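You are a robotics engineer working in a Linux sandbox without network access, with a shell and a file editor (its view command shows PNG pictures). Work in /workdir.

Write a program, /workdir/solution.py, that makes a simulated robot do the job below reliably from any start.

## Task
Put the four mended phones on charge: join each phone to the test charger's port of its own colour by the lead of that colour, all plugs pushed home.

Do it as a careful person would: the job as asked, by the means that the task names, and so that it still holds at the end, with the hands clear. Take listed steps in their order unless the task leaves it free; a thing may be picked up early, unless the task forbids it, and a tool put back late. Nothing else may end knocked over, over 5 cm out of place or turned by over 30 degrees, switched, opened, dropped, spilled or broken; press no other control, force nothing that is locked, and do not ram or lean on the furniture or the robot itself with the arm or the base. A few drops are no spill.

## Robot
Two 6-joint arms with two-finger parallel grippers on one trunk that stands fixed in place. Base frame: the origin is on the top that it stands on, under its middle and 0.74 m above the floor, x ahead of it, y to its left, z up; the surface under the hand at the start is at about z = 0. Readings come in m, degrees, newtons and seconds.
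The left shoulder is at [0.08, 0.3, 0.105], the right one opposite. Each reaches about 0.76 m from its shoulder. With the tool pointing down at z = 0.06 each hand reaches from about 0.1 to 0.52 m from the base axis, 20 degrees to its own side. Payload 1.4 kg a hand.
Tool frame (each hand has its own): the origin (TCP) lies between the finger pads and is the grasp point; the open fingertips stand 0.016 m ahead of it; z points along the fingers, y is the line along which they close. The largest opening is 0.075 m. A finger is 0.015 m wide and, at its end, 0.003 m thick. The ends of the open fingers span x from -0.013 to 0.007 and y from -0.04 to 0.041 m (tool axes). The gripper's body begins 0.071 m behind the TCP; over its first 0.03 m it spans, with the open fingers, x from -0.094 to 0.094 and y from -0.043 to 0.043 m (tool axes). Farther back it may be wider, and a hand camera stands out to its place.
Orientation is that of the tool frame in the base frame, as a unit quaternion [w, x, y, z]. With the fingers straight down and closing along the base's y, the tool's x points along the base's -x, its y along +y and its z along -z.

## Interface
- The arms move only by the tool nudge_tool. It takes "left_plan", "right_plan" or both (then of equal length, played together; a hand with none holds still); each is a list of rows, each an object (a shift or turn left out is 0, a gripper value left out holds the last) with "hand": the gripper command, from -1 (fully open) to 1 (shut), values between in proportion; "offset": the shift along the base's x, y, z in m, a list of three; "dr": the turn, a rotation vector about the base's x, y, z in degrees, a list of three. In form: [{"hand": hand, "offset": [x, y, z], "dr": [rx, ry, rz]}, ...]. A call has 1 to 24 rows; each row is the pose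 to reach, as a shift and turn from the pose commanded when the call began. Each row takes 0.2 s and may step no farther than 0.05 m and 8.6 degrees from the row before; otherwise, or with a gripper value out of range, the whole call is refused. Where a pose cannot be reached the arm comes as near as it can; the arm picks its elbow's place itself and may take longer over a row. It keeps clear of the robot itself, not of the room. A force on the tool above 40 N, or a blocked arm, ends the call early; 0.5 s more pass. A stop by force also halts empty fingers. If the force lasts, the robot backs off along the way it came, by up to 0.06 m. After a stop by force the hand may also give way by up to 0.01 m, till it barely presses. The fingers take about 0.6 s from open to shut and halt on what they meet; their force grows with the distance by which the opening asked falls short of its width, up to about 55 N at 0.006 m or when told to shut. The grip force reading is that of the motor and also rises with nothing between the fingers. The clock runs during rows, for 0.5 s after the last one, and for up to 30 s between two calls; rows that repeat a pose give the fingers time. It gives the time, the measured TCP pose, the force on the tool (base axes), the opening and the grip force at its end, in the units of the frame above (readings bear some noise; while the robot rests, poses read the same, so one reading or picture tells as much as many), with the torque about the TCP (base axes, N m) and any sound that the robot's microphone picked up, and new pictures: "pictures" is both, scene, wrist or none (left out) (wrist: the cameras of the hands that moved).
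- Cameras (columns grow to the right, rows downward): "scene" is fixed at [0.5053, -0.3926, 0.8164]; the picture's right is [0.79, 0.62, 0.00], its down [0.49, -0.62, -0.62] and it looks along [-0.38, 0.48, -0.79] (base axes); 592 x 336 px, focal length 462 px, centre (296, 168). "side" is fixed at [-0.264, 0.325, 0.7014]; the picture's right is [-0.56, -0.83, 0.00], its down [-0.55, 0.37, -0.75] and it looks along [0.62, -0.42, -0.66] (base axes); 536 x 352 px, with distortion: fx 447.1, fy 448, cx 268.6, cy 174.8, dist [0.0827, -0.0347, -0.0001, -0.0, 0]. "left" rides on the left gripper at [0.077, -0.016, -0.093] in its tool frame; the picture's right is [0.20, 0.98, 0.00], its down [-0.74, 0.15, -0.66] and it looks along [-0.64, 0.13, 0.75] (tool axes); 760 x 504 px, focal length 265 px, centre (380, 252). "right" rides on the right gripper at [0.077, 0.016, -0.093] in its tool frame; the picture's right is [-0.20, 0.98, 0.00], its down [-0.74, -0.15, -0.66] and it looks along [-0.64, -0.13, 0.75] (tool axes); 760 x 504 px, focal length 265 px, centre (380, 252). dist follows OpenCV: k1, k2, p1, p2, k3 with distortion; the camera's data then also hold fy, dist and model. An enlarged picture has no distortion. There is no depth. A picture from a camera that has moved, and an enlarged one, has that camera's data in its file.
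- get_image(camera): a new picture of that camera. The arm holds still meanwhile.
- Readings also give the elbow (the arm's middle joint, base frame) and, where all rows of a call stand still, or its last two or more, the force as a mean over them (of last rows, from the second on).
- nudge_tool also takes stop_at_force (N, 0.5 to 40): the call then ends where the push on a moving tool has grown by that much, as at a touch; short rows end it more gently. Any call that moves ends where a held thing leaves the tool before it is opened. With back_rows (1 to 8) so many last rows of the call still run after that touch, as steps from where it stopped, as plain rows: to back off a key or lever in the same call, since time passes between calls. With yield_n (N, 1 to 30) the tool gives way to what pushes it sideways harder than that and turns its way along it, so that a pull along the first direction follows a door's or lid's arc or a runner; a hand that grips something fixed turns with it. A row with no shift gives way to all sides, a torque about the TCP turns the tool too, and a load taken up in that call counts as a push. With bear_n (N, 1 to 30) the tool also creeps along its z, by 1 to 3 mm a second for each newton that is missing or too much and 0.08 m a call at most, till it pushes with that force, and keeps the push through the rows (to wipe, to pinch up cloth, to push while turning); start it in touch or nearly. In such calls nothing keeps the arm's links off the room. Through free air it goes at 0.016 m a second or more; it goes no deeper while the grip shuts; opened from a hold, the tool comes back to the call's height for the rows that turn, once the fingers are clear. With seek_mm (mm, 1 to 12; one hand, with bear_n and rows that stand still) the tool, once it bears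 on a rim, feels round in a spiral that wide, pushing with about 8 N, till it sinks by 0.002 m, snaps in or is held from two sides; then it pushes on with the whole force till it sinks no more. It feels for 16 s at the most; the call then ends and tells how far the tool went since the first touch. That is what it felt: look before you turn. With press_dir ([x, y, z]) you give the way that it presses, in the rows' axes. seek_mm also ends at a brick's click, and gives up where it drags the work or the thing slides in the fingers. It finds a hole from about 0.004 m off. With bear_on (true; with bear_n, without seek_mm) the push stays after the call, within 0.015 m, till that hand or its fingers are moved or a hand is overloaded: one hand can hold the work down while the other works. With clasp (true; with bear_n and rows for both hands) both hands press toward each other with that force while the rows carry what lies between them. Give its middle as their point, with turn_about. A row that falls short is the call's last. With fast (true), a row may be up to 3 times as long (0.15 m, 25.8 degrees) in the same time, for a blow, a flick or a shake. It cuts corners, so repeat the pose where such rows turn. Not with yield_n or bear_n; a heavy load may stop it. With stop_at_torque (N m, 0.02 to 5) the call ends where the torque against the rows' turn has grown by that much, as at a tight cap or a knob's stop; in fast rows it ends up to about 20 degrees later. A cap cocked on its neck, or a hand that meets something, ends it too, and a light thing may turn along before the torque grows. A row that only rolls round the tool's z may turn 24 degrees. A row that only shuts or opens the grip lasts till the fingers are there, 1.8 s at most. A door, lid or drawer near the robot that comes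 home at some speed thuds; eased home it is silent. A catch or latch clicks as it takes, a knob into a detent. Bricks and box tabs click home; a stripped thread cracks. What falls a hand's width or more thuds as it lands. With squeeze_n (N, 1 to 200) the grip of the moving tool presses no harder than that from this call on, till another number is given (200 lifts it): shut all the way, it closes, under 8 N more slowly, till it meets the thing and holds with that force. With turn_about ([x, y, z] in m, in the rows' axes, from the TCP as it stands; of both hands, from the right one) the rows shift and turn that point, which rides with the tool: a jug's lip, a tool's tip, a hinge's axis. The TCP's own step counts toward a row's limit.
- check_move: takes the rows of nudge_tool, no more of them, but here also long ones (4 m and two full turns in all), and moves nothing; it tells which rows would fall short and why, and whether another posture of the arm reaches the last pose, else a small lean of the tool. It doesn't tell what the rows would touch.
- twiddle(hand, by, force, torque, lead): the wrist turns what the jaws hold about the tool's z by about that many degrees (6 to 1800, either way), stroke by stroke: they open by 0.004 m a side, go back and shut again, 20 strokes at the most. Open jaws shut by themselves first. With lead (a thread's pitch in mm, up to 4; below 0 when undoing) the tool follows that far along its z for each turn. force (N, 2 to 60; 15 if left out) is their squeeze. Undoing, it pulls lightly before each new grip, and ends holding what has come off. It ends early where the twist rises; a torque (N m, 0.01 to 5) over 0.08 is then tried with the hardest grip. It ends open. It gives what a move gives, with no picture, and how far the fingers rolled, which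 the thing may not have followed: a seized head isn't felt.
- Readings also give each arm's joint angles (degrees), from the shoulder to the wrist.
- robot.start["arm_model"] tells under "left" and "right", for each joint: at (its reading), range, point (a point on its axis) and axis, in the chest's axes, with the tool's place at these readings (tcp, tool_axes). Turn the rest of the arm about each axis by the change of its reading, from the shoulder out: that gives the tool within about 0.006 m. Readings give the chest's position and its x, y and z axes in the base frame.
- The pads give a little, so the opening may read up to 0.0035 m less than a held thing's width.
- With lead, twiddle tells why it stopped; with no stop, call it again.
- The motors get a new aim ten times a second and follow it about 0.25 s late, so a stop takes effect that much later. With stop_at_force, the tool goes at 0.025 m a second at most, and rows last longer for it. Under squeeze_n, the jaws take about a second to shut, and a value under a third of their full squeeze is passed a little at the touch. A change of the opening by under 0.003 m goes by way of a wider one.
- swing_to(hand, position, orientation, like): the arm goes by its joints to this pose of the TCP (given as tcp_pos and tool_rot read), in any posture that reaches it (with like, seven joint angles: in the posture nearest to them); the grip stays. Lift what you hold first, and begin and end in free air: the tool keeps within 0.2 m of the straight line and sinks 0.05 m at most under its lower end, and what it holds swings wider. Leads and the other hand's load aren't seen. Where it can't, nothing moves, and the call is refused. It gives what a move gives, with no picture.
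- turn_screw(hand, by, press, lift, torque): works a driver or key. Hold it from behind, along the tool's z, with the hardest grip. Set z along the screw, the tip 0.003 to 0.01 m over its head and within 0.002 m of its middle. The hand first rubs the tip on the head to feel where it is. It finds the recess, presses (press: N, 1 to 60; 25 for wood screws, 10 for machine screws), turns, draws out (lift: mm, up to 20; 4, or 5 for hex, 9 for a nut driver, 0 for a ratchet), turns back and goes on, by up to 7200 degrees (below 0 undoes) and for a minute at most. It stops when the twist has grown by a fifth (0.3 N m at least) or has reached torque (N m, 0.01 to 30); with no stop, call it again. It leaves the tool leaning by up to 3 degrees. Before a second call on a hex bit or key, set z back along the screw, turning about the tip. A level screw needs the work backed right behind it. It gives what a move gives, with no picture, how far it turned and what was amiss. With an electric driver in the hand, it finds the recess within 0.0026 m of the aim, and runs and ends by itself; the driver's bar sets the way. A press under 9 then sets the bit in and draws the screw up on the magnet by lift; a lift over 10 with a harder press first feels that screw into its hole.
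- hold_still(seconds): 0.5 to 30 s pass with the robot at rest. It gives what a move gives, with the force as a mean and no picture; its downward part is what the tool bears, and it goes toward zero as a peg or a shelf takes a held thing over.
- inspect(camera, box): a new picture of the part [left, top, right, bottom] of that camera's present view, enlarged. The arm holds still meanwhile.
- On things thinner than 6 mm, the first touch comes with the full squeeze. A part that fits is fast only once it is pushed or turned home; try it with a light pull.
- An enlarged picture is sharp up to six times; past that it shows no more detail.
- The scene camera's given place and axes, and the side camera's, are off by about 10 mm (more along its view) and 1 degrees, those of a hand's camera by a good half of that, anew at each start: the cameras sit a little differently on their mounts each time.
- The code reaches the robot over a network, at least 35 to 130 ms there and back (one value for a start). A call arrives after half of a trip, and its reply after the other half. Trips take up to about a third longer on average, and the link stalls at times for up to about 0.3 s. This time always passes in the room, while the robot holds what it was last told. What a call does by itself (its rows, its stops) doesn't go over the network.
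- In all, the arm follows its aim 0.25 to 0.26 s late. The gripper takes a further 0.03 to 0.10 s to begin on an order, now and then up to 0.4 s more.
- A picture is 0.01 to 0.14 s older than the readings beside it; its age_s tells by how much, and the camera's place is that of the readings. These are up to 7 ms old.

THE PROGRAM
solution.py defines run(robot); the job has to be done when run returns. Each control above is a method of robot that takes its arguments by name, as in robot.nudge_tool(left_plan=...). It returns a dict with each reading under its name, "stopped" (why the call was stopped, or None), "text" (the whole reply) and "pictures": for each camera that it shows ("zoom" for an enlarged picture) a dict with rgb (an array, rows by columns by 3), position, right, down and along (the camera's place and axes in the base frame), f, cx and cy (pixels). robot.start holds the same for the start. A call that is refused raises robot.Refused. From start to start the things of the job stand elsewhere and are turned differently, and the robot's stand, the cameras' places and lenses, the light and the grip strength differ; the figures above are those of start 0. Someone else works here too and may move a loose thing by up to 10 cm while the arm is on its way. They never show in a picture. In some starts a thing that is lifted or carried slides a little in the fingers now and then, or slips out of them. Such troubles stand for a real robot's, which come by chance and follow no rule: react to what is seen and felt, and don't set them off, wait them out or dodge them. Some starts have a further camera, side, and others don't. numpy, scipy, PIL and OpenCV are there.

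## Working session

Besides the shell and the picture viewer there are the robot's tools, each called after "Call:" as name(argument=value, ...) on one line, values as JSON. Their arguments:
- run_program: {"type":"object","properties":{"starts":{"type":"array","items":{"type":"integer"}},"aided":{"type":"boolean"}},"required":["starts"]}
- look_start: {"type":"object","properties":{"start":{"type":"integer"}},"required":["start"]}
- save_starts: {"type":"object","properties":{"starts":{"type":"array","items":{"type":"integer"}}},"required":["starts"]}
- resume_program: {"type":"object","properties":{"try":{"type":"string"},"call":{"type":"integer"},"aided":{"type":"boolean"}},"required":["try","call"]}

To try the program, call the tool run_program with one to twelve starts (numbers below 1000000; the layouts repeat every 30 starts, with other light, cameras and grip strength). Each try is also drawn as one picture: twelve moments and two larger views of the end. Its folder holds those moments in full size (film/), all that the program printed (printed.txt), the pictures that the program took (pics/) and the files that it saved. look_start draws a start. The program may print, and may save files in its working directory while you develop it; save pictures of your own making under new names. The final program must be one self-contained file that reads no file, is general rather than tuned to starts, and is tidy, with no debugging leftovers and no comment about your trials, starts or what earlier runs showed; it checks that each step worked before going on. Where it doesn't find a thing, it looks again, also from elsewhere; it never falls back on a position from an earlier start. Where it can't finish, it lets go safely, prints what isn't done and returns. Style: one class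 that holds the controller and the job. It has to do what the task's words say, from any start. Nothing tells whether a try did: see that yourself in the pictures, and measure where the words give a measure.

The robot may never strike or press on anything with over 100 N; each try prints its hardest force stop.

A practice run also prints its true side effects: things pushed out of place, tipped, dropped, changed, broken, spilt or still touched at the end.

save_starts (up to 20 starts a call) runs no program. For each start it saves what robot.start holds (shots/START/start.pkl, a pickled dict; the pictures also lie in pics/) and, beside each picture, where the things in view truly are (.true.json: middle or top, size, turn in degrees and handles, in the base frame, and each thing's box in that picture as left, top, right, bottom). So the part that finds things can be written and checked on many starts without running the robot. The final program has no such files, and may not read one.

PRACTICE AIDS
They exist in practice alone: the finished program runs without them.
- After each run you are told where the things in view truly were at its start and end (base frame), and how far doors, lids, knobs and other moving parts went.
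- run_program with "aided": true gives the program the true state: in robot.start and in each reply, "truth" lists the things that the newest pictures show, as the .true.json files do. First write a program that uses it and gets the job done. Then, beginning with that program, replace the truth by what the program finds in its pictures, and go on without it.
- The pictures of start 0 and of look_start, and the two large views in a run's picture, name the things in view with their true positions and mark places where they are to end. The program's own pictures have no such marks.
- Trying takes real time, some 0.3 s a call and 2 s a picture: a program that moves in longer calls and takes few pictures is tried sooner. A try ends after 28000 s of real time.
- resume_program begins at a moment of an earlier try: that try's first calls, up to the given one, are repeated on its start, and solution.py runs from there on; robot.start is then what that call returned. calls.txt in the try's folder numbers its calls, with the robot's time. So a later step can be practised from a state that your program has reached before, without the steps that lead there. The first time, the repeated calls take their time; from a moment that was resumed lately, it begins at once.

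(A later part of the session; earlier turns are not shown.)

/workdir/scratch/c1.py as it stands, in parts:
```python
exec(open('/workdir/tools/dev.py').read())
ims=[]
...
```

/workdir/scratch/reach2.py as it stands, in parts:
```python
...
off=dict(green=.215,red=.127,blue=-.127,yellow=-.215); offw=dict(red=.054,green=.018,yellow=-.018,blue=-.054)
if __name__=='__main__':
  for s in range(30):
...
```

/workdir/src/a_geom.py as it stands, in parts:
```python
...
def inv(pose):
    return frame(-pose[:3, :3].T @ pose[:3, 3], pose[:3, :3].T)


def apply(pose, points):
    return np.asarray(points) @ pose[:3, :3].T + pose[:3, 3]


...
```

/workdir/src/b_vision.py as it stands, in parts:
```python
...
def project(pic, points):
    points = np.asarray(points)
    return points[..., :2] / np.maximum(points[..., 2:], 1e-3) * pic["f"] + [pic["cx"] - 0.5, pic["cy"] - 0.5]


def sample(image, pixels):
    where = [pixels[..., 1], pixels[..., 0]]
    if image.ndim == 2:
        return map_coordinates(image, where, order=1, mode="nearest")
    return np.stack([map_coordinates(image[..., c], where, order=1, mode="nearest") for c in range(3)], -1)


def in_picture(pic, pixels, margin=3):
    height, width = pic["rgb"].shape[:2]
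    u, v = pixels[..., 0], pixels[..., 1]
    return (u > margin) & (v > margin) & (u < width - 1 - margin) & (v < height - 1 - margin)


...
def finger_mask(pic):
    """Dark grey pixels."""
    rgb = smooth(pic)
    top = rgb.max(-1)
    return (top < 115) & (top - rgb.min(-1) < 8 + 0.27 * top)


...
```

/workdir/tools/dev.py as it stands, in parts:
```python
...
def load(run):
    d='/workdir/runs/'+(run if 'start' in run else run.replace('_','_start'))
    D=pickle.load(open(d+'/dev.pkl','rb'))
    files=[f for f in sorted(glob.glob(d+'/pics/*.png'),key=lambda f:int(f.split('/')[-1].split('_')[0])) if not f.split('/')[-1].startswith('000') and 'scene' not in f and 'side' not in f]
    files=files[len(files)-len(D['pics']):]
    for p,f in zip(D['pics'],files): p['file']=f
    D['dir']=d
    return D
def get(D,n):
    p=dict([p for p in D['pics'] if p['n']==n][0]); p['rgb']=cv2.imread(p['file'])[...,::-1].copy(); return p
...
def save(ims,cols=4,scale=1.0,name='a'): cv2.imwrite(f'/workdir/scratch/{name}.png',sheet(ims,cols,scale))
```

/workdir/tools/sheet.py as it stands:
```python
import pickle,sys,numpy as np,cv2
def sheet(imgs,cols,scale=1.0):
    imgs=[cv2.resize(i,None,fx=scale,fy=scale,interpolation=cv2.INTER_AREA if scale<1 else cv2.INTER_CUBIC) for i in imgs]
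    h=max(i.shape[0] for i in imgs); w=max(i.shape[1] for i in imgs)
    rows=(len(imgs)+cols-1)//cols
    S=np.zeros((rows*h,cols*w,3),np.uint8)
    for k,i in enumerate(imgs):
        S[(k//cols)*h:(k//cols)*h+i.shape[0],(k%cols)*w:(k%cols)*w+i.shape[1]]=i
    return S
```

View /workdir/scratch/a.png

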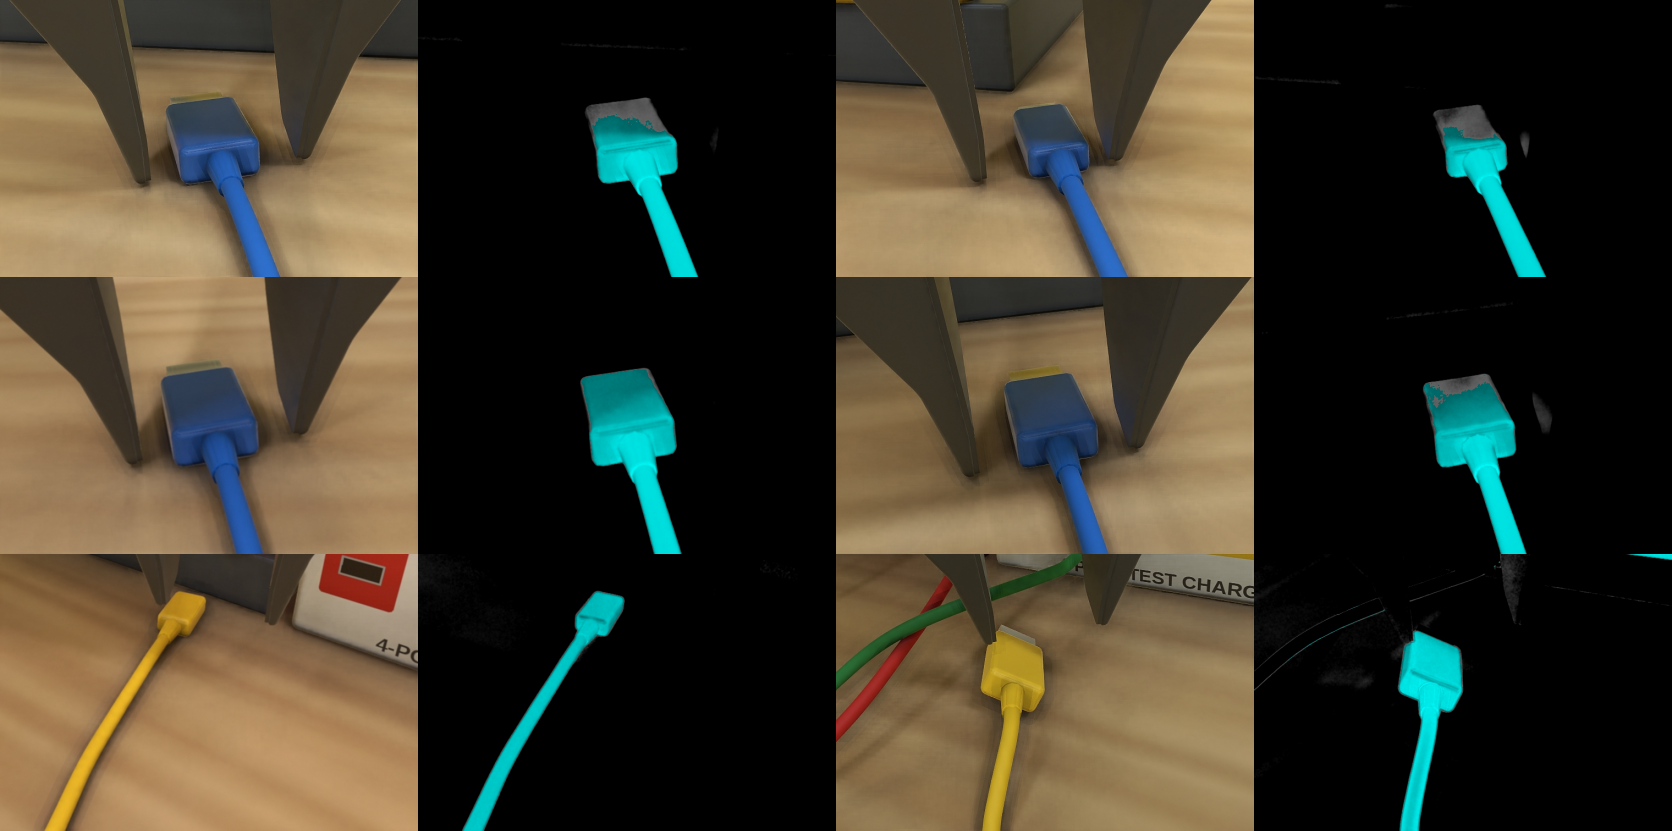

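Call:
run_program(starts=[2,3,4,6,7,9,13,16,17,20,23,27], aided=true)

```text
start 2: the program ran to its end; ended at 60 s after 43 calls; force stops 0; side effects: none; picture: runs/022_start2/film.png
truly, at the start (base frame, m): green lead middle [0.324, -0.101, 0.007]; wide green plug middle [0.394, -0.041, 0.004], turned -71.0 degrees; narrow green plug middle [0.417, -0.109, 0.004], turned -71.0 degrees; red lead middle [0.286, 0.2, 0.004]; wide red plug middle [0.377, 0.184, 0.005], turned -77.0 degrees; narrow red plug middle [0.363, 0.256, 0.004], turned -76.0 degrees; blue lead middle [0.231, -0.11, 0.002]; wide blue plug middle [0.311, -0.06, 0.004], turned -81.0 degrees; narrow blue plug middle [0.323, -0.131, 0.004], turned -81.0 degrees; yellow lead middle [0.265, 0.12, 0.004]; wide yellow plug middle [0.322, 0.041, 0.004], turned -124.0 degrees; narrow yellow plug middle [0.355, 0.106, 0.004], turned -120.0 degrees; large camera middle [0.415, -0.359, 0.016], turned -86.0 degrees; small camera middle [0.339, -0.359, 0.016], turned -90.0 degrees; green phone middle [0.509, 0.225, 0.031], turned -90.0 degrees; logic board middle [0.415, -0.415, 0.015], turned -86.0 degrees
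truly, at the end (base frame, m): green lead middle [0.324, -0.101, 0.007]; wide green plug middle [0.394, -0.041, 0.004], turned -71.0 degrees; narrow green plug middle [0.417, -0.109, 0.004], turned -71.0 degrees; red lead middle [0.286, 0.2, 0.004]; wide red plug middle [0.377, 0.184, 0.005], turned -77.0 degrees; narrow red plug middle [0.363, 0.256, 0.004], turned -76.0 degrees; blue lead middle [0.231, -0.11, 0.002]; wide blue plug middle [0.311, -0.06, 0.004], turned -81.0 degrees; narrow blue plug middle [0.323, -0.131, 0.004], turned -81.0 degrees; yellow lead middle [0.265, 0.12, 0.004]; wide yellow plug middle [0.322, 0.041, 0.004], turned -124.0 degrees; narrow yellow plug middle [0.355, 0.106, 0.004], turned -120.0 degrees; small camera middle [0.339, -0.359, 0.016], turned -90.0 degrees; large camera middle [0.415, -0.359, 0.016], turned -86.0 degrees; selfie camera middle [0.349, -0.415, 0.015], turned -85.0 degrees; camera bezel middle [0.257, -0.359, 0.015], turned -90.0 degrees
8 7

start 3: the program ran to its end; ended at 59 s after 45 calls; force stops 0; side effects: none; picture: runs/022_start3/film.png
truly, at the start (base frame, m): green lead middle [0.284, 0.068, 0.002]; wide green plug middle [0.385, 0.07, 0.004], turned -106.0 degrees; narrow green plug middle [0.346, 0.008, 0.004], turned -106.0 degrees; red lead middle [0.288, 0.211, 0.002]; wide red plug middle [0.378, 0.181, 0.004], turned -86.0 degrees; narrow red plug middle [0.372, 0.252, 0.004], turned -86.0 degrees; blue lead middle [0.207, -0.123, 0.002]; wide blue plug middle [0.281, -0.064, 0.004], turned -74.0 degrees; narrow blue plug middle [0.301, -0.133, 0.004], turned -74.0 degrees; yellow lead middle [0.282, 0.064, 0.006]; wide yellow plug middle [0.383, 0.039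, 0.004], turned -87.0 degrees; narrow yellow plug middle [0.348, 0.132, 0.004], turned -70.0 degrees; large camera middle [0.415, -0.359, 0.016], turned -86.0 degrees; small camera middle [0.339, -0.359, 0.016], turned -90.0 degrees; green phone middle [0.509, 0.225, 0.031], turned -90.0 degrees; logic board middle [0.415, -0.415, 0.015], turned -86.0 degrees
truly, at the end (base frame, m): green lead middle [0.284, 0.068, 0.002]; wide green plug middle [0.385, 0.07, 0.004], turned -106.0 degrees; narrow green plug middle [0.346, 0.008, 0.004], turned -106.0 degrees; red lead middle [0.288, 0.211, 0.002]; wide red plug middle [0.378, 0.181, 0.004], turned -86.0 degrees; narrow red plug middle [0.372, 0.252, 0.004], turned -86.0 degrees; blue lead middle [0.207, -0.123, 0.002]; wide blue plug middle [0.281, -0.064, 0.004], turned -74.0 degrees; narrow blue plug middle [0.301, -0.133, 0.004], turned -74.0 degrees; yellow lead middle [0.282, 0.064, 0.006]; wide yellow plug middle [0.383, 0.039, 0.004], turned -87.0 degrees; narrow yellow plug middle [0.348, 0.132, 0.004], turned -70.0 degrees; small camera middle [0.339, -0.359, 0.016], turned -90.0 degrees; large camera middle [0.415, -0.359, 0.016], turned -86.0 degrees; selfie camera middle [0.349, -0.415, 0.015], turned -85.0 degrees; logic board middle [0.415, -0.415, 0.015], turned -86.0 degrees
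8 8

start 4: the program ran to its end; ended at 60 s after 43 calls; force stops 0; side effects: none; picture: runs/022_start4/film.png
truly, at the start (base frame, m): green lead middle [0.281, 0.001, 0.002]; wide green plug middle [0.375, -0.003, 0.004], turned -115.0 degrees; narrow green plug middle [0.345, -0.068, 0.004], turned -115.0 degrees; red lead middle [0.218, 0.21, 0.004]; wide red plug middle [0.289, 0.149, 0.005], turned -107.0 degrees; narrow red plug middle [0.313, 0.218, 0.004], turned -107.0 degrees; blue lead middle [0.195, -0.178, 0.002]; wide blue plug middle [0.276, -0.127, 0.004], turned -81.0 degrees; narrow blue plug middle [0.287, -0.199, 0.004], turned -81.0 degrees; yellow lead middle [0.278, 0.145, 0.002]; wide yellow plug middle [0.346, 0.079, 0.004], turned -111.0 degrees; narrow yellow plug middle [0.372, 0.146, 0.004], turned -111.0 degrees; large camera middle [0.415, -0.359, 0.016], turned -86.0 degrees; small camera middle [0.339, -0.359, 0.016], turned -90.0 degrees; green phone middle [0.509, 0.225, 0.031], turned -90.0 degrees; logic board middle [0.415, -0.415, 0.015], turned -86.0 degrees
truly, at the end (base frame, m): green lead middle [0.281, 0.001, 0.002]; wide green plug middle [0.375, -0.003, 0.004], turned -115.0 degrees; narrow green plug middle [0.345, -0.068, 0.004], turned -115.0 degrees; red lead middle [0.218, 0.21, 0.004]; wide red plug middle [0.289, 0.149, 0.005], turned -107.0 degrees; narrow red plug middle [0.313, 0.218, 0.004], turned -107.0 degrees; blue lead middle [0.195, -0.178, 0.002]; wide blue plug middle [0.276, -0.127, 0.004], turned -81.0 degrees; narrow blue plug middle [0.287, -0.199, 0.004], turned -81.0 degrees; yellow lead middle [0.278, 0.145, 0.002]; wide yellow plug middle [0.346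, 0.079, 0.004], turned -111.0 degrees; narrow yellow plug middle [0.372, 0.146, 0.004], turned -111.0 degrees; large camera middle [0.415, -0.359, 0.016], turned -86.0 degrees; small camera middle [0.339, -0.359, 0.016], turned -90.0 degrees; logic board middle [0.415, -0.415, 0.015], turned -86.0 degrees; selfie camera middle [0.349, -0.415, 0.015], turned -85.0 degrees
8 8

start 6: the program ran to its end; ended at 59 s after 45 calls; force stops 0; side effects: none; picture: runs/022_start6/film.png
truly, at the start (base frame, m): green lead middle [0.252, 0.029, 0.002]; wide green plug middle [0.337, 0.079, 0.004], turned -90.0 degrees; narrow green plug middle [0.337, 0.007, 0.004], turned -90.0 degrees; red lead middle [0.179, 0.084, 0.002]; wide red plug middle [0.273, 0.077, 0.004], turned -72.0 degrees; narrow red plug middle [0.25, 0.145, 0.004], turned -72.0 degrees; blue lead middle [0.317, -0.245, 0.002]; wide blue plug middle [0.375, -0.171, 0.004], turned -61.0 degrees; narrow blue plug middle [0.41, -0.234, 0.004], turned -61.0 degrees; yellow lead middle [0.329, 0.141, 0.002]; wide yellow plug middle [0.414, 0.1, 0.004], turned -94.0 degrees; narrow yellow plug middle [0.419, 0.171, 0.004], turned -94.0 degrees; large camera middle [0.415, -0.359, 0.016], turned -86.0 degrees; small camera middle [0.339, -0.359, 0.016], turned -90.0 degrees; green phone middle [0.509, 0.225, 0.031], turned -90.0 degrees; logic board middle [0.415, -0.415, 0.015], turned -86.0 degrees
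truly, at the end (base frame, m): green lead middle [0.252, 0.029, 0.002]; wide green plug middle [0.337, 0.079, 0.004], turned -90.0 degrees; narrow green plug middle [0.337, 0.007, 0.004], turned -90.0 degrees; red lead middle [0.179, 0.084, 0.002]; wide red plug middle [0.273, 0.077, 0.004], turned -72.0 degrees; narrow red plug middle [0.25, 0.145, 0.004], turned -72.0 degrees; blue lead middle [0.317, -0.245, 0.002]; wide blue plug middle [0.375, -0.171, 0.004], turned -61.0 degrees; narrow blue plug middle [0.41, -0.234, 0.004], turned -61.0 degrees; yellow lead middle [0.329, 0.141, 0.002]; wide yellow plug middle [0.414, 0.1, 0.004], turned -94.0 degrees; narrow yellow plug middle [0.419, 0.171, 0.004], turned -94.0 degrees; large camera middle [0.415, -0.359, 0.016], turned -86.0 degrees; small camera middle [0.339, -0.359, 0.016], turned -90.0 degrees; selfie camera middle [0.349, -0.415, 0.015], turned -85.0 degrees; logic board middle [0.415, -0.415, 0.015], turned -86.0 degrees
8 7

start 7: the program ran to its end; ended at 59 s after 43 calls; force stops 0; side effects: none; picture: runs/022_start7/film.png
truly, at the start (base frame, m): green lead middle [0.268, -0.034, 0.002]; wide green plug middle [0.357, -0.005, 0.004], turned -94.0 degrees; narrow green plug middle [0.351, -0.077, 0.004], turned -94.0 degrees; red lead middle [0.223, 0.231, 0.002]; wide red plug middle [0.298, 0.174, 0.004], turned -104.0 degrees; narrow red plug middle [0.315, 0.244, 0.004], turned -104.0 degrees; blue lead middle [0.247, -0.126, 0.002]; wide blue plug middle [0.341, -0.138, 0.004], turned -120.0 degrees; narrow blue plug middle [0.305, -0.2, 0.004], turned -120.0 degrees; yellow lead middle [0.296, 0.122, 0.002]; wide yellow plug middle [0.383, 0.122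, 0.004], turned -77.0 degrees; narrow yellow plug middle [0.366, 0.192, 0.004], turned -77.0 degrees; large camera middle [0.415, -0.359, 0.016], turned -86.0 degrees; small camera middle [0.339, -0.359, 0.016], turned -90.0 degrees; green phone middle [0.509, 0.225, 0.031], turned -90.0 degrees; logic board middle [0.415, -0.415, 0.015], turned -86.0 degrees
truly, at the end (base frame, m): green lead middle [0.268, -0.034, 0.002]; wide green plug middle [0.357, -0.005, 0.004], turned -94.0 degrees; narrow green plug middle [0.351, -0.077, 0.004], turned -94.0 degrees; red lead middle [0.223, 0.231, 0.002]; wide red plug middle [0.298, 0.174, 0.004], turned -104.0 degrees; narrow red plug middle [0.315, 0.244, 0.004], turned -104.0 degrees; blue lead middle [0.247, -0.126, 0.002]; wide blue plug middle [0.341, -0.138, 0.004], turned -120.0 degrees; narrow blue plug middle [0.305, -0.2, 0.004], turned -120.0 degrees; yellow lead middle [0.296, 0.122, 0.002]; wide yellow plug middle [0.383, 0.122, 0.004], turned -77.0 degrees; narrow yellow plug middle [0.366, 0.192, 0.004], turned -77.0 degrees; small camera middle [0.339, -0.359, 0.016], turned -90.0 degrees; large camera middle [0.415, -0.359, 0.016], turned -86.0 degrees; selfie camera middle [0.349, -0.415, 0.015], turned -85.0 degrees; camera bezel middle [0.257, -0.359, 0.015], turned -90.0 degrees
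8 8

start 9: the program ran to its end; ended at 62 s after 43 calls; force stops 0; side effects: none; picture: runs/022_start9/film.png
truly, at the start (base frame, m): green lead middle [0.241, -0.023, 0.002]; wide green plug middle [0.334, -0.03, 0.004], turned -117.0 degrees; narrow green plug middle [0.302, -0.094, 0.004], turned -117.0 degrees; red lead middle [0.258, 0.261, 0.002]; wide red plug middle [0.321, 0.191, 0.004], turned -115.0 degrees; narrow red plug middle [0.351, 0.256, 0.004], turned -115.0 degrees; blue lead middle [0.321, -0.113, 0.002]; wide blue plug middle [0.402, -0.055, 0.004], turned -110.0 degrees; narrow blue plug middle [0.378, -0.122, 0.004], turned -110.0 degrees; yellow lead middle [0.303, 0.144, 0.002]; wide yellow plug middle [0.376, 0.085, 0.004], turned -106.0 degrees; narrow yellow plug middle [0.396, 0.154, 0.004], turned -106.0 degrees; large camera middle [0.415, -0.359, 0.016], turned -86.0 degrees; small camera middle [0.339, -0.359, 0.016], turned -90.0 degrees; green phone middle [0.509, 0.225, 0.031], turned -90.0 degrees; logic board middle [0.415, -0.415, 0.015], turned -86.0 degrees
truly, at the end (base frame, m): green lead middle [0.241, -0.023, 0.002]; wide green plug middle [0.334, -0.03, 0.004], turned -117.0 degrees; narrow green plug middle [0.302, -0.094, 0.004], turned -117.0 degrees; red lead middle [0.258, 0.261, 0.002]; wide red plug middle [0.321, 0.191, 0.004], turned -115.0 degrees; narrow red plug middle [0.351, 0.256, 0.004], turned -115.0 degrees; blue lead middle [0.321, -0.113, 0.002]; wide blue plug middle [0.402, -0.055, 0.004], turned -110.0 degrees; narrow blue plug middle [0.378, -0.122, 0.004], turned -110.0 degrees; yellow lead middle [0.303, 0.144, 0.002]; wide yellow plug middle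 [0.376, 0.085, 0.004], turned -106.0 degrees; narrow yellow plug middle [0.396, 0.154, 0.004], turned -106.0 degrees; small camera middle [0.339, -0.359, 0.016], turned -90.0 degrees; large camera middle [0.415, -0.359, 0.016], turned -86.0 degrees; selfie camera middle [0.349, -0.415, 0.015], turned -85.0 degrees; camera bezel middle [0.257, -0.359, 0.015], turned -90.0 degrees
8 8

start 13: the program ran to its end; ended at 58 s after 43 calls; force stops 0; side effects: none; picture: runs/022_start13/film.png
truly, at the start (base frame, m): green lead middle [0.258, -0.023, 0.002]; wide green plug middle [0.351, -0.012, 0.004], turned -106.0 degrees; narrow green plug middle [0.331, -0.081, 0.004], turned -106.0 degrees; red lead middle [0.152, 0.155, 0.002]; wide red plug middle [0.246, 0.16, 0.004], turned -64.0 degrees; narrow red plug middle [0.214, 0.224, 0.004], turned -64.0 degrees; blue lead middle [0.182, -0.185, 0.002]; wide blue plug middle [0.257, -0.127, 0.004], turned -75.0 degrees; narrow blue plug middle [0.276, -0.197, 0.004], turned -75.0 degrees; yellow lead middle [0.271, 0.123, 0.002]; wide yellow plug middle [0.359, 0.101, 0.004], turned -86.0 degrees; narrow yellow plug middle [0.355, 0.173, 0.004], turned -86.0 degrees; green phone middle [0.459, 0.225, 0.031], turned -90.0 degrees; large camera middle [0.365, -0.359, 0.016], turned -86.0 degrees; yellow phone middle [0.459, -0.205, 0.031], turned -90.0 degrees; small camera middle [0.289, -0.359, 0.016], turned -90.0 degrees
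truly, at the end (base frame, m): green lead middle [0.258, -0.023, 0.002]; wide green plug middle [0.351, -0.012, 0.004], turned -106.0 degrees; narrow green plug middle [0.331, -0.081, 0.004], turned -106.0 degrees; red lead middle [0.152, 0.155, 0.002]; wide red plug middle [0.246, 0.16, 0.004], turned -64.0 degrees; narrow red plug middle [0.214, 0.224, 0.004], turned -64.0 degrees; blue lead middle [0.182, -0.185, 0.002]; wide blue plug middle [0.257, -0.127, 0.004], turned -75.0 degrees; narrow blue plug middle [0.276, -0.197, 0.004], turned -75.0 degrees; yellow lead middle [0.271, 0.123, 0.002]; wide yellow plug middle [0.359, 0.101, 0.004], turned -86.0 degrees; narrow yellow plug middle [0.355, 0.173, 0.004], turned -86.0 degrees; large camera middle [0.365, -0.359, 0.016], turned -86.0 degrees; yellow phone middle [0.459, -0.205, 0.031], turned -90.0 degrees; small camera middle [0.289, -0.359, 0.016], turned -90.0 degrees; logic board middle [0.365, -0.415, 0.015], turned -86.0 degrees
8 8

start 16: the program ran to its end; ended at 56 s after 43 calls; force stops 0; side effects: none; picture: runs/022_start16/film.png
truly, at the start (base frame, m): green lead middle [0.292, -0.075, 0.002]; wide green plug middle [0.352, -0.003, 0.004], turned -62.0 degrees; narrow green plug middle [0.386, -0.067, 0.004], turned -62.0 degrees; red lead middle [0.232, 0.232, 0.002]; wide red plug middle [0.319, 0.196, 0.004], turned -90.0 degrees; narrow red plug middle [0.319, 0.268, 0.004], turned -90.0 degrees; blue lead middle [0.193, -0.144, 0.002]; wide blue plug middle [0.287, -0.136, 0.004], turned -108.0 degrees; narrow blue plug middle [0.265, -0.204, 0.004], turned -108.0 degrees; yellow lead middle [0.305, 0.156, 0.002]; wide yellow plug middle [0.386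, 0.117, 0.004], turned -99.0 degrees; narrow yellow plug middle [0.397, 0.188, 0.004], turned -99.0 degrees; large camera middle [0.415, -0.359, 0.016], turned -86.0 degrees; small camera middle [0.339, -0.359, 0.016], turned -90.0 degrees; green phone middle [0.509, 0.225, 0.031], turned -90.0 degrees; logic board middle [0.415, -0.415, 0.015], turned -86.0 degrees
truly, at the end (base frame, m): green lead middle [0.292, -0.075, 0.002]; wide green plug middle [0.352, -0.003, 0.004], turned -62.0 degrees; narrow green plug middle [0.386, -0.067, 0.004], turned -62.0 degrees; red lead middle [0.232, 0.232, 0.002]; wide red plug middle [0.319, 0.196, 0.004], turned -90.0 degrees; narrow red plug middle [0.319, 0.268, 0.004], turned -90.0 degrees; blue lead middle [0.193, -0.144, 0.002]; wide blue plug middle [0.287, -0.136, 0.004], turned -108.0 degrees; narrow blue plug middle [0.265, -0.204, 0.004], turned -108.0 degrees; yellow lead middle [0.305, 0.156, 0.002]; wide yellow plug middle [0.386, 0.117, 0.004], turned -99.0 degrees; narrow yellow plug middle [0.397, 0.188, 0.004], turned -99.0 degrees; small camera middle [0.339, -0.359, 0.016], turned -90.0 degrees; large camera middle [0.415, -0.359, 0.016], turned -86.0 degrees; selfie camera middle [0.349, -0.415, 0.015], turned -85.0 degrees; logic board middle [0.415, -0.415, 0.015], turned -86.0 degrees
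8 8

start 17: the program ran to its end; ended at 59 s after 45 calls; force stops 0; side effects: none; picture: runs/022_start17/film.png
truly, at the start (base frame, m): green lead middle [0.226, 0.071, 0.002]; wide green plug middle [0.32, 0.063, 0.004], turned -117.0 degrees; narrow green plug middle [0.287, -0.001, 0.004], turned -117.0 degrees; red lead middle [0.202, 0.29, 0.004]; wide red plug middle [0.293, 0.267, 0.005], turned -80.0 degrees; narrow red plug middle [0.282, 0.339, 0.004], turned -82.0 degrees; blue lead middle [0.248, -0.123, 0.002]; wide blue plug middle [0.316, -0.057, 0.004], turned -68.0 degrees; narrow blue plug middle [0.342, -0.124, 0.004], turned -68.0 degrees; yellow lead middle [0.228, 0.238, 0.002]; wide yellow plug middle [0.279, 0.158, 0.004], turned -125.0 degrees; narrow yellow plug middle [0.32, 0.217, 0.004], turned -125.0 degrees; green phone middle [0.459, 0.325, 0.031], turned -90.0 degrees; logic board middle [0.365, -0.315, 0.015], turned -86.0 degrees; large camera middle [0.365, -0.259, 0.016], turned -86.0 degrees; red phone middle [0.459, 0.237, 0.031], turned -90.0 degrees
truly, at the end (base frame, m): green lead middle [0.226, 0.071, 0.002]; wide green plug middle [0.32, 0.063, 0.004], turned -117.0 degrees; narrow green plug middle [0.287, -0.001, 0.004], turned -117.0 degrees; red lead middle [0.202, 0.29, 0.004]; wide red plug middle [0.293, 0.267, 0.005], turned -80.0 degrees; narrow red plug middle [0.282, 0.339, 0.004], turned -82.0 degrees; blue lead middle [0.248, -0.123, 0.002]; wide blue plug middle [0.316, -0.057, 0.004], turned -68.0 degrees; narrow blue plug middle [0.342, -0.124, 0.004], turned -68.0 degrees; yellow lead middle [0.228, 0.238, 0.002]; wide yellow plug middle [0.279, 0.158, 0.004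], turned -125.0 degrees; narrow yellow plug middle [0.32, 0.217, 0.004], turned -125.0 degrees; logic board middle [0.365, -0.315, 0.015], turned -86.0 degrees; large camera middle [0.365, -0.259, 0.016], turned -86.0 degrees; earpiece middle [0.365, -0.371, 0.015], turned -89.0 degrees; small camera middle [0.289, -0.259, 0.016], turned -90.0 degrees
8 8

start 20: the program ran to its end; ended at 58 s after 43 calls; force stops 0; side effects: none; picture: runs/022_start20/film.png
truly, at the start (base frame, m): green lead middle [0.322, 0.036, 0.002]; wide green plug middle [0.409, 0.073, 0.004], turned -90.0 degrees; narrow green plug middle [0.409, 0.001, 0.004], turned -90.0 degrees; red lead middle [0.318, 0.142, 0.002]; wide red plug middle [0.411, 0.155, 0.004], turned -60.0 degrees; narrow red plug middle [0.375, 0.217, 0.004], turned -60.0 degrees; blue lead middle [0.274, -0.225, 0.002]; wide blue plug middle [0.359, -0.184, 0.004], turned -86.0 degrees; narrow blue plug middle [0.363, -0.255, 0.004], turned -86.0 degrees; yellow lead middle [0.22, 0.013, 0.003]; wide yellow plug middle [0.299, -0.038, 0.004], turned -101.0 degrees; narrow yellow plug middle [0.311, 0.029, 0.004], turned -102.0 degrees; large camera middle [0.415, -0.359, 0.016], turned -86.0 degrees; small camera middle [0.339, -0.359, 0.016], turned -90.0 degrees; green phone middle [0.509, 0.225, 0.031], turned -90.0 degrees; logic board middle [0.415, -0.415, 0.015], turned -86.0 degrees
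truly, at the end (base frame, m): green lead middle [0.322, 0.036, 0.002]; wide green plug middle [0.409, 0.073, 0.004], turned -90.0 degrees; narrow green plug middle [0.409, 0.001, 0.004], turned -90.0 degrees; red lead middle [0.318, 0.142, 0.002]; wide red plug middle [0.411, 0.155, 0.004], turned -60.0 degrees; narrow red plug middle [0.375, 0.217, 0.004], turned -60.0 degrees; blue lead middle [0.274, -0.225, 0.002]; wide blue plug middle [0.359, -0.184, 0.004], turned -86.0 degrees; narrow blue plug middle [0.363, -0.255, 0.004], turned -86.0 degrees; yellow lead middle [0.22, 0.013, 0.003]; wide yellow plug middle [0.299, -0.038, 0.004], turned -101.0 degrees; narrow yellow plug middle [0.311, 0.029, 0.004], turned -102.0 degrees; large camera middle [0.415, -0.359, 0.016], turned -86.0 degrees; small camera middle [0.339, -0.359, 0.016], turned -90.0 degrees; selfie camera middle [0.349, -0.415, 0.015], turned -85.0 degrees; logic board middle [0.415, -0.415, 0.015], turned -86.0 degrees
8 8

start 23: the program ran to its end; ended at 57 s after 43 calls; force stops 0; side effects: none; picture: runs/022_start23/film.png
truly, at the start (base frame, m): green lead middle [0.312, -0.042, 0.002]; wide green plug middle [0.405, -0.008, 0.004], turned -101.0 degrees; narrow green plug middle [0.391, -0.079, 0.004], turned -101.0 degrees; red lead middle [0.32, 0.166, 0.002]; wide red plug middle [0.415, 0.163, 0.004], turned -69.0 degrees; narrow red plug middle [0.388, 0.23, 0.004], turned -69.0 degrees; blue lead middle [0.249, -0.214, 0.002]; wide blue plug middle [0.32, -0.152, 0.004], turned -71.0 degrees; narrow blue plug middle [0.343, -0.22, 0.004], turned -71.0 degrees; yellow lead middle [0.254, 0.027, 0.002]; wide yellow plug middle [0.344, 0.001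, 0.004], turned -83.0 degrees; narrow yellow plug middle [0.336, 0.072, 0.004], turned -83.0 degrees; large camera middle [0.415, -0.359, 0.016], turned -86.0 degrees; small camera middle [0.339, -0.359, 0.016], turned -90.0 degrees; green phone middle [0.509, 0.225, 0.031], turned -90.0 degrees; logic board middle [0.415, -0.415, 0.015], turned -86.0 degrees
truly, at the end (base frame, m): green lead middle [0.312, -0.042, 0.002]; wide green plug middle [0.405, -0.008, 0.004], turned -101.0 degrees; narrow green plug middle [0.391, -0.079, 0.004], turned -101.0 degrees; red lead middle [0.32, 0.166, 0.002]; wide red plug middle [0.415, 0.163, 0.004], turned -69.0 degrees; narrow red plug middle [0.388, 0.23, 0.004], turned -69.0 degrees; blue lead middle [0.249, -0.214, 0.002]; wide blue plug middle [0.32, -0.152, 0.004], turned -71.0 degrees; narrow blue plug middle [0.343, -0.22, 0.004], turned -71.0 degrees; yellow lead middle [0.254, 0.027, 0.002]; wide yellow plug middle [0.344, 0.001, 0.004], turned -83.0 degrees; narrow yellow plug middle [0.336, 0.072, 0.004], turned -83.0 degrees; small camera middle [0.339, -0.359, 0.016], turned -90.0 degrees; large camera middle [0.415, -0.359, 0.016], turned -86.0 degrees; selfie camera middle [0.349, -0.415, 0.015], turned -85.0 degrees; camera bezel middle [0.257, -0.359, 0.015], turned -90.0 degrees
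8 8

start 27: the program ran to its end; ended at 61 s after 43 calls; force stops 0; side effects: none; picture: runs/022_start27/film.png
truly, at the start (base frame, m): green lead middle [0.251, -0.093, 0.004]; wide green plug middle [0.328, -0.03, 0.004], turned -68.0 degrees; narrow green plug middle [0.34, -0.108, 0.004], turned -75.0 degrees; red lead middle [0.246, 0.115, 0.004]; wide red plug middle [0.332, 0.078, 0.004], turned -90.0 degrees; narrow red plug middle [0.332, 0.15, 0.004], turned -90.0 degrees; blue lead middle [0.293, -0.147, 0.002]; wide blue plug middle [0.386, -0.168, 0.004], turned -125.0 degrees; narrow blue plug middle [0.343, -0.227, 0.004], turned -124.0 degrees; yellow lead middle [0.265, 0.064, 0.002]; wide yellow plug middle [0.357, 0.043, 0.004], turned -80.0 degrees; narrow yellow plug middle [0.345, 0.114, 0.004], turned -80.0 degrees; large camera middle [0.415, -0.359, 0.016], turned -86.0 degrees; small camera middle [0.339, -0.359, 0.016], turned -90.0 degrees; green phone middle [0.509, 0.225, 0.031], turned -90.0 degrees; logic board middle [0.415, -0.415, 0.015], turned -86.0 degrees
truly, at the end (base frame, m): green lead middle [0.251, -0.093, 0.004]; wide green plug middle [0.328, -0.03, 0.004], turned -68.0 degrees; narrow green plug middle [0.34, -0.108, 0.004], turned -75.0 degrees; red lead middle [0.246, 0.115, 0.004]; wide red plug middle [0.332, 0.078, 0.004], turned -90.0 degrees; narrow red plug middle [0.332, 0.15, 0.004], turned -90.0 degrees; blue lead middle [0.293, -0.147, 0.002]; wide blue plug middle [0.386, -0.168, 0.004], turned -125.0 degrees; narrow blue plug middle [0.343, -0.227, 0.004], turned -124.0 degrees; yellow lead middle [0.265, 0.064, 0.002]; wide yellow plug middle [0.357, 0.043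, 0.004], turned -80.0 degrees; narrow yellow plug middle [0.345, 0.114, 0.004], turned -80.0 degrees; small camera middle [0.339, -0.359, 0.016], turned -90.0 degrees; large camera middle [0.415, -0.359, 0.016], turned -86.0 degrees; selfie camera middle [0.349, -0.415, 0.015], turned -85.0 degrees; logic board middle [0.415, -0.415, 0.015], turned -86.0 degrees
8 8
```

```bash
cd /workdir; cat > scratch/o1.py <<'E'
exec(open('/workdir/tools/dev.py').read())
def top(D,pics,sc=1500):
    st=D['state']; c=np.mean([p[:3,3] for p in st['ports'].values()],0)
    y,x=np.meshgrid(c[1]+0.31-np.arange(int(0.62*sc))/sc, c[0]+0.02-np.arange(int(0.24*sc))/sc)
    P=np.stack([x,y,0*x+0.004],-1); out=np.zeros(x.shape+(3,),np.uint8); best=np.full(x.shape,1e9)
    for p in pics:
        L=apply(inv(p['pose']),P); u=project(p,L); ok=in_picture(p,u)&(L[...,2]>0.02)
        rgb=sample(p['rgb'].astype(np.float32),u); d=np.abs(y-p['pose'][1,3])+1e3*(sample(finger_mask(p).astype(np.float32),u)>0.5)
        sel=ok&(d<best); out[sel]=rgb[sel][:,::-1]; best[sel]=d[sel]
    return out
if __name__=='__main__':
  ims=[]
  for s in sys.argv[2:]:
    D=load(f'{sys.argv[1]}_{s}'); pics=[get(D,p['n']) for p in D['pics'] if p['f']<400]
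    im=top(D,pics[:4]); cv2.putText(im,s,(5,30),0,1,(255,255,255),2); ims.append(im)
  save(ims,2,1.0)
E
python3 scratch/o1.py 022 2 3 4 6 7 9 13 16 17 20 23 27; grep -h "fingers" runs/022_*/log.txt | cut -c1-90 | awk '{print $1,$3,$4,$5,$6,$7}' | tr '\n' ';'
```

```text
[3|2] left [-6.71 0.17 11.29] [-0.21;[23|17] right [-1.09 4.18 -0.38] [-0.43;[3|2] left [-0.49 7.01 4.66] [-0.39;[22|17] right [-3.6 -4.07 2.85] [-0.24;[3|2] left [-5.82 2.21 3.44] [-0.63;[23|17] right [-38.15 -2.66 29.74] [-21.6;[25|19] right [-10.63 -6.76 6.14] [-0.15;[3|2] left [ 4.59 -0.56 0.41];[23|17] right [-1.6 0.59 -3.97] [;[3|2] left [ 5.89 4.56 -1.8;[23|17] right [-5.9 -5.26 8.54] [;[3|2] left [-9.67 -3.2 7.93] [-0.04;[22|17] right [-3.03 -4.46 6.98] [;[3|2] left [-3.57 -1.91 7.59] [-0.41;[24|17] right [-4.41 0.51 11.04] [-0.08;[3|2] left [-3.36 2.39 0.73] [-0.4;[25|19] right [-3.95 -2.69 7.33] [-0.3;[3|2] left [-4.86 1.26 1.47] [-0.1;[23|17] right [ 3.39 -7.86 9.1;[3|2] left [-9.55 -0.34 6.36] [-0.39;[25|19] right [1.45 4.33 6.14] [;[3|2] left [-4.64 -0.75 -3.05] [;[22|17] right [-5.72 1.72 9.07] [;[3|2] left [-0.46 -5.1 7.41] [-0.35;[24|17] right [-7.4 0.61 2.37] [;
```

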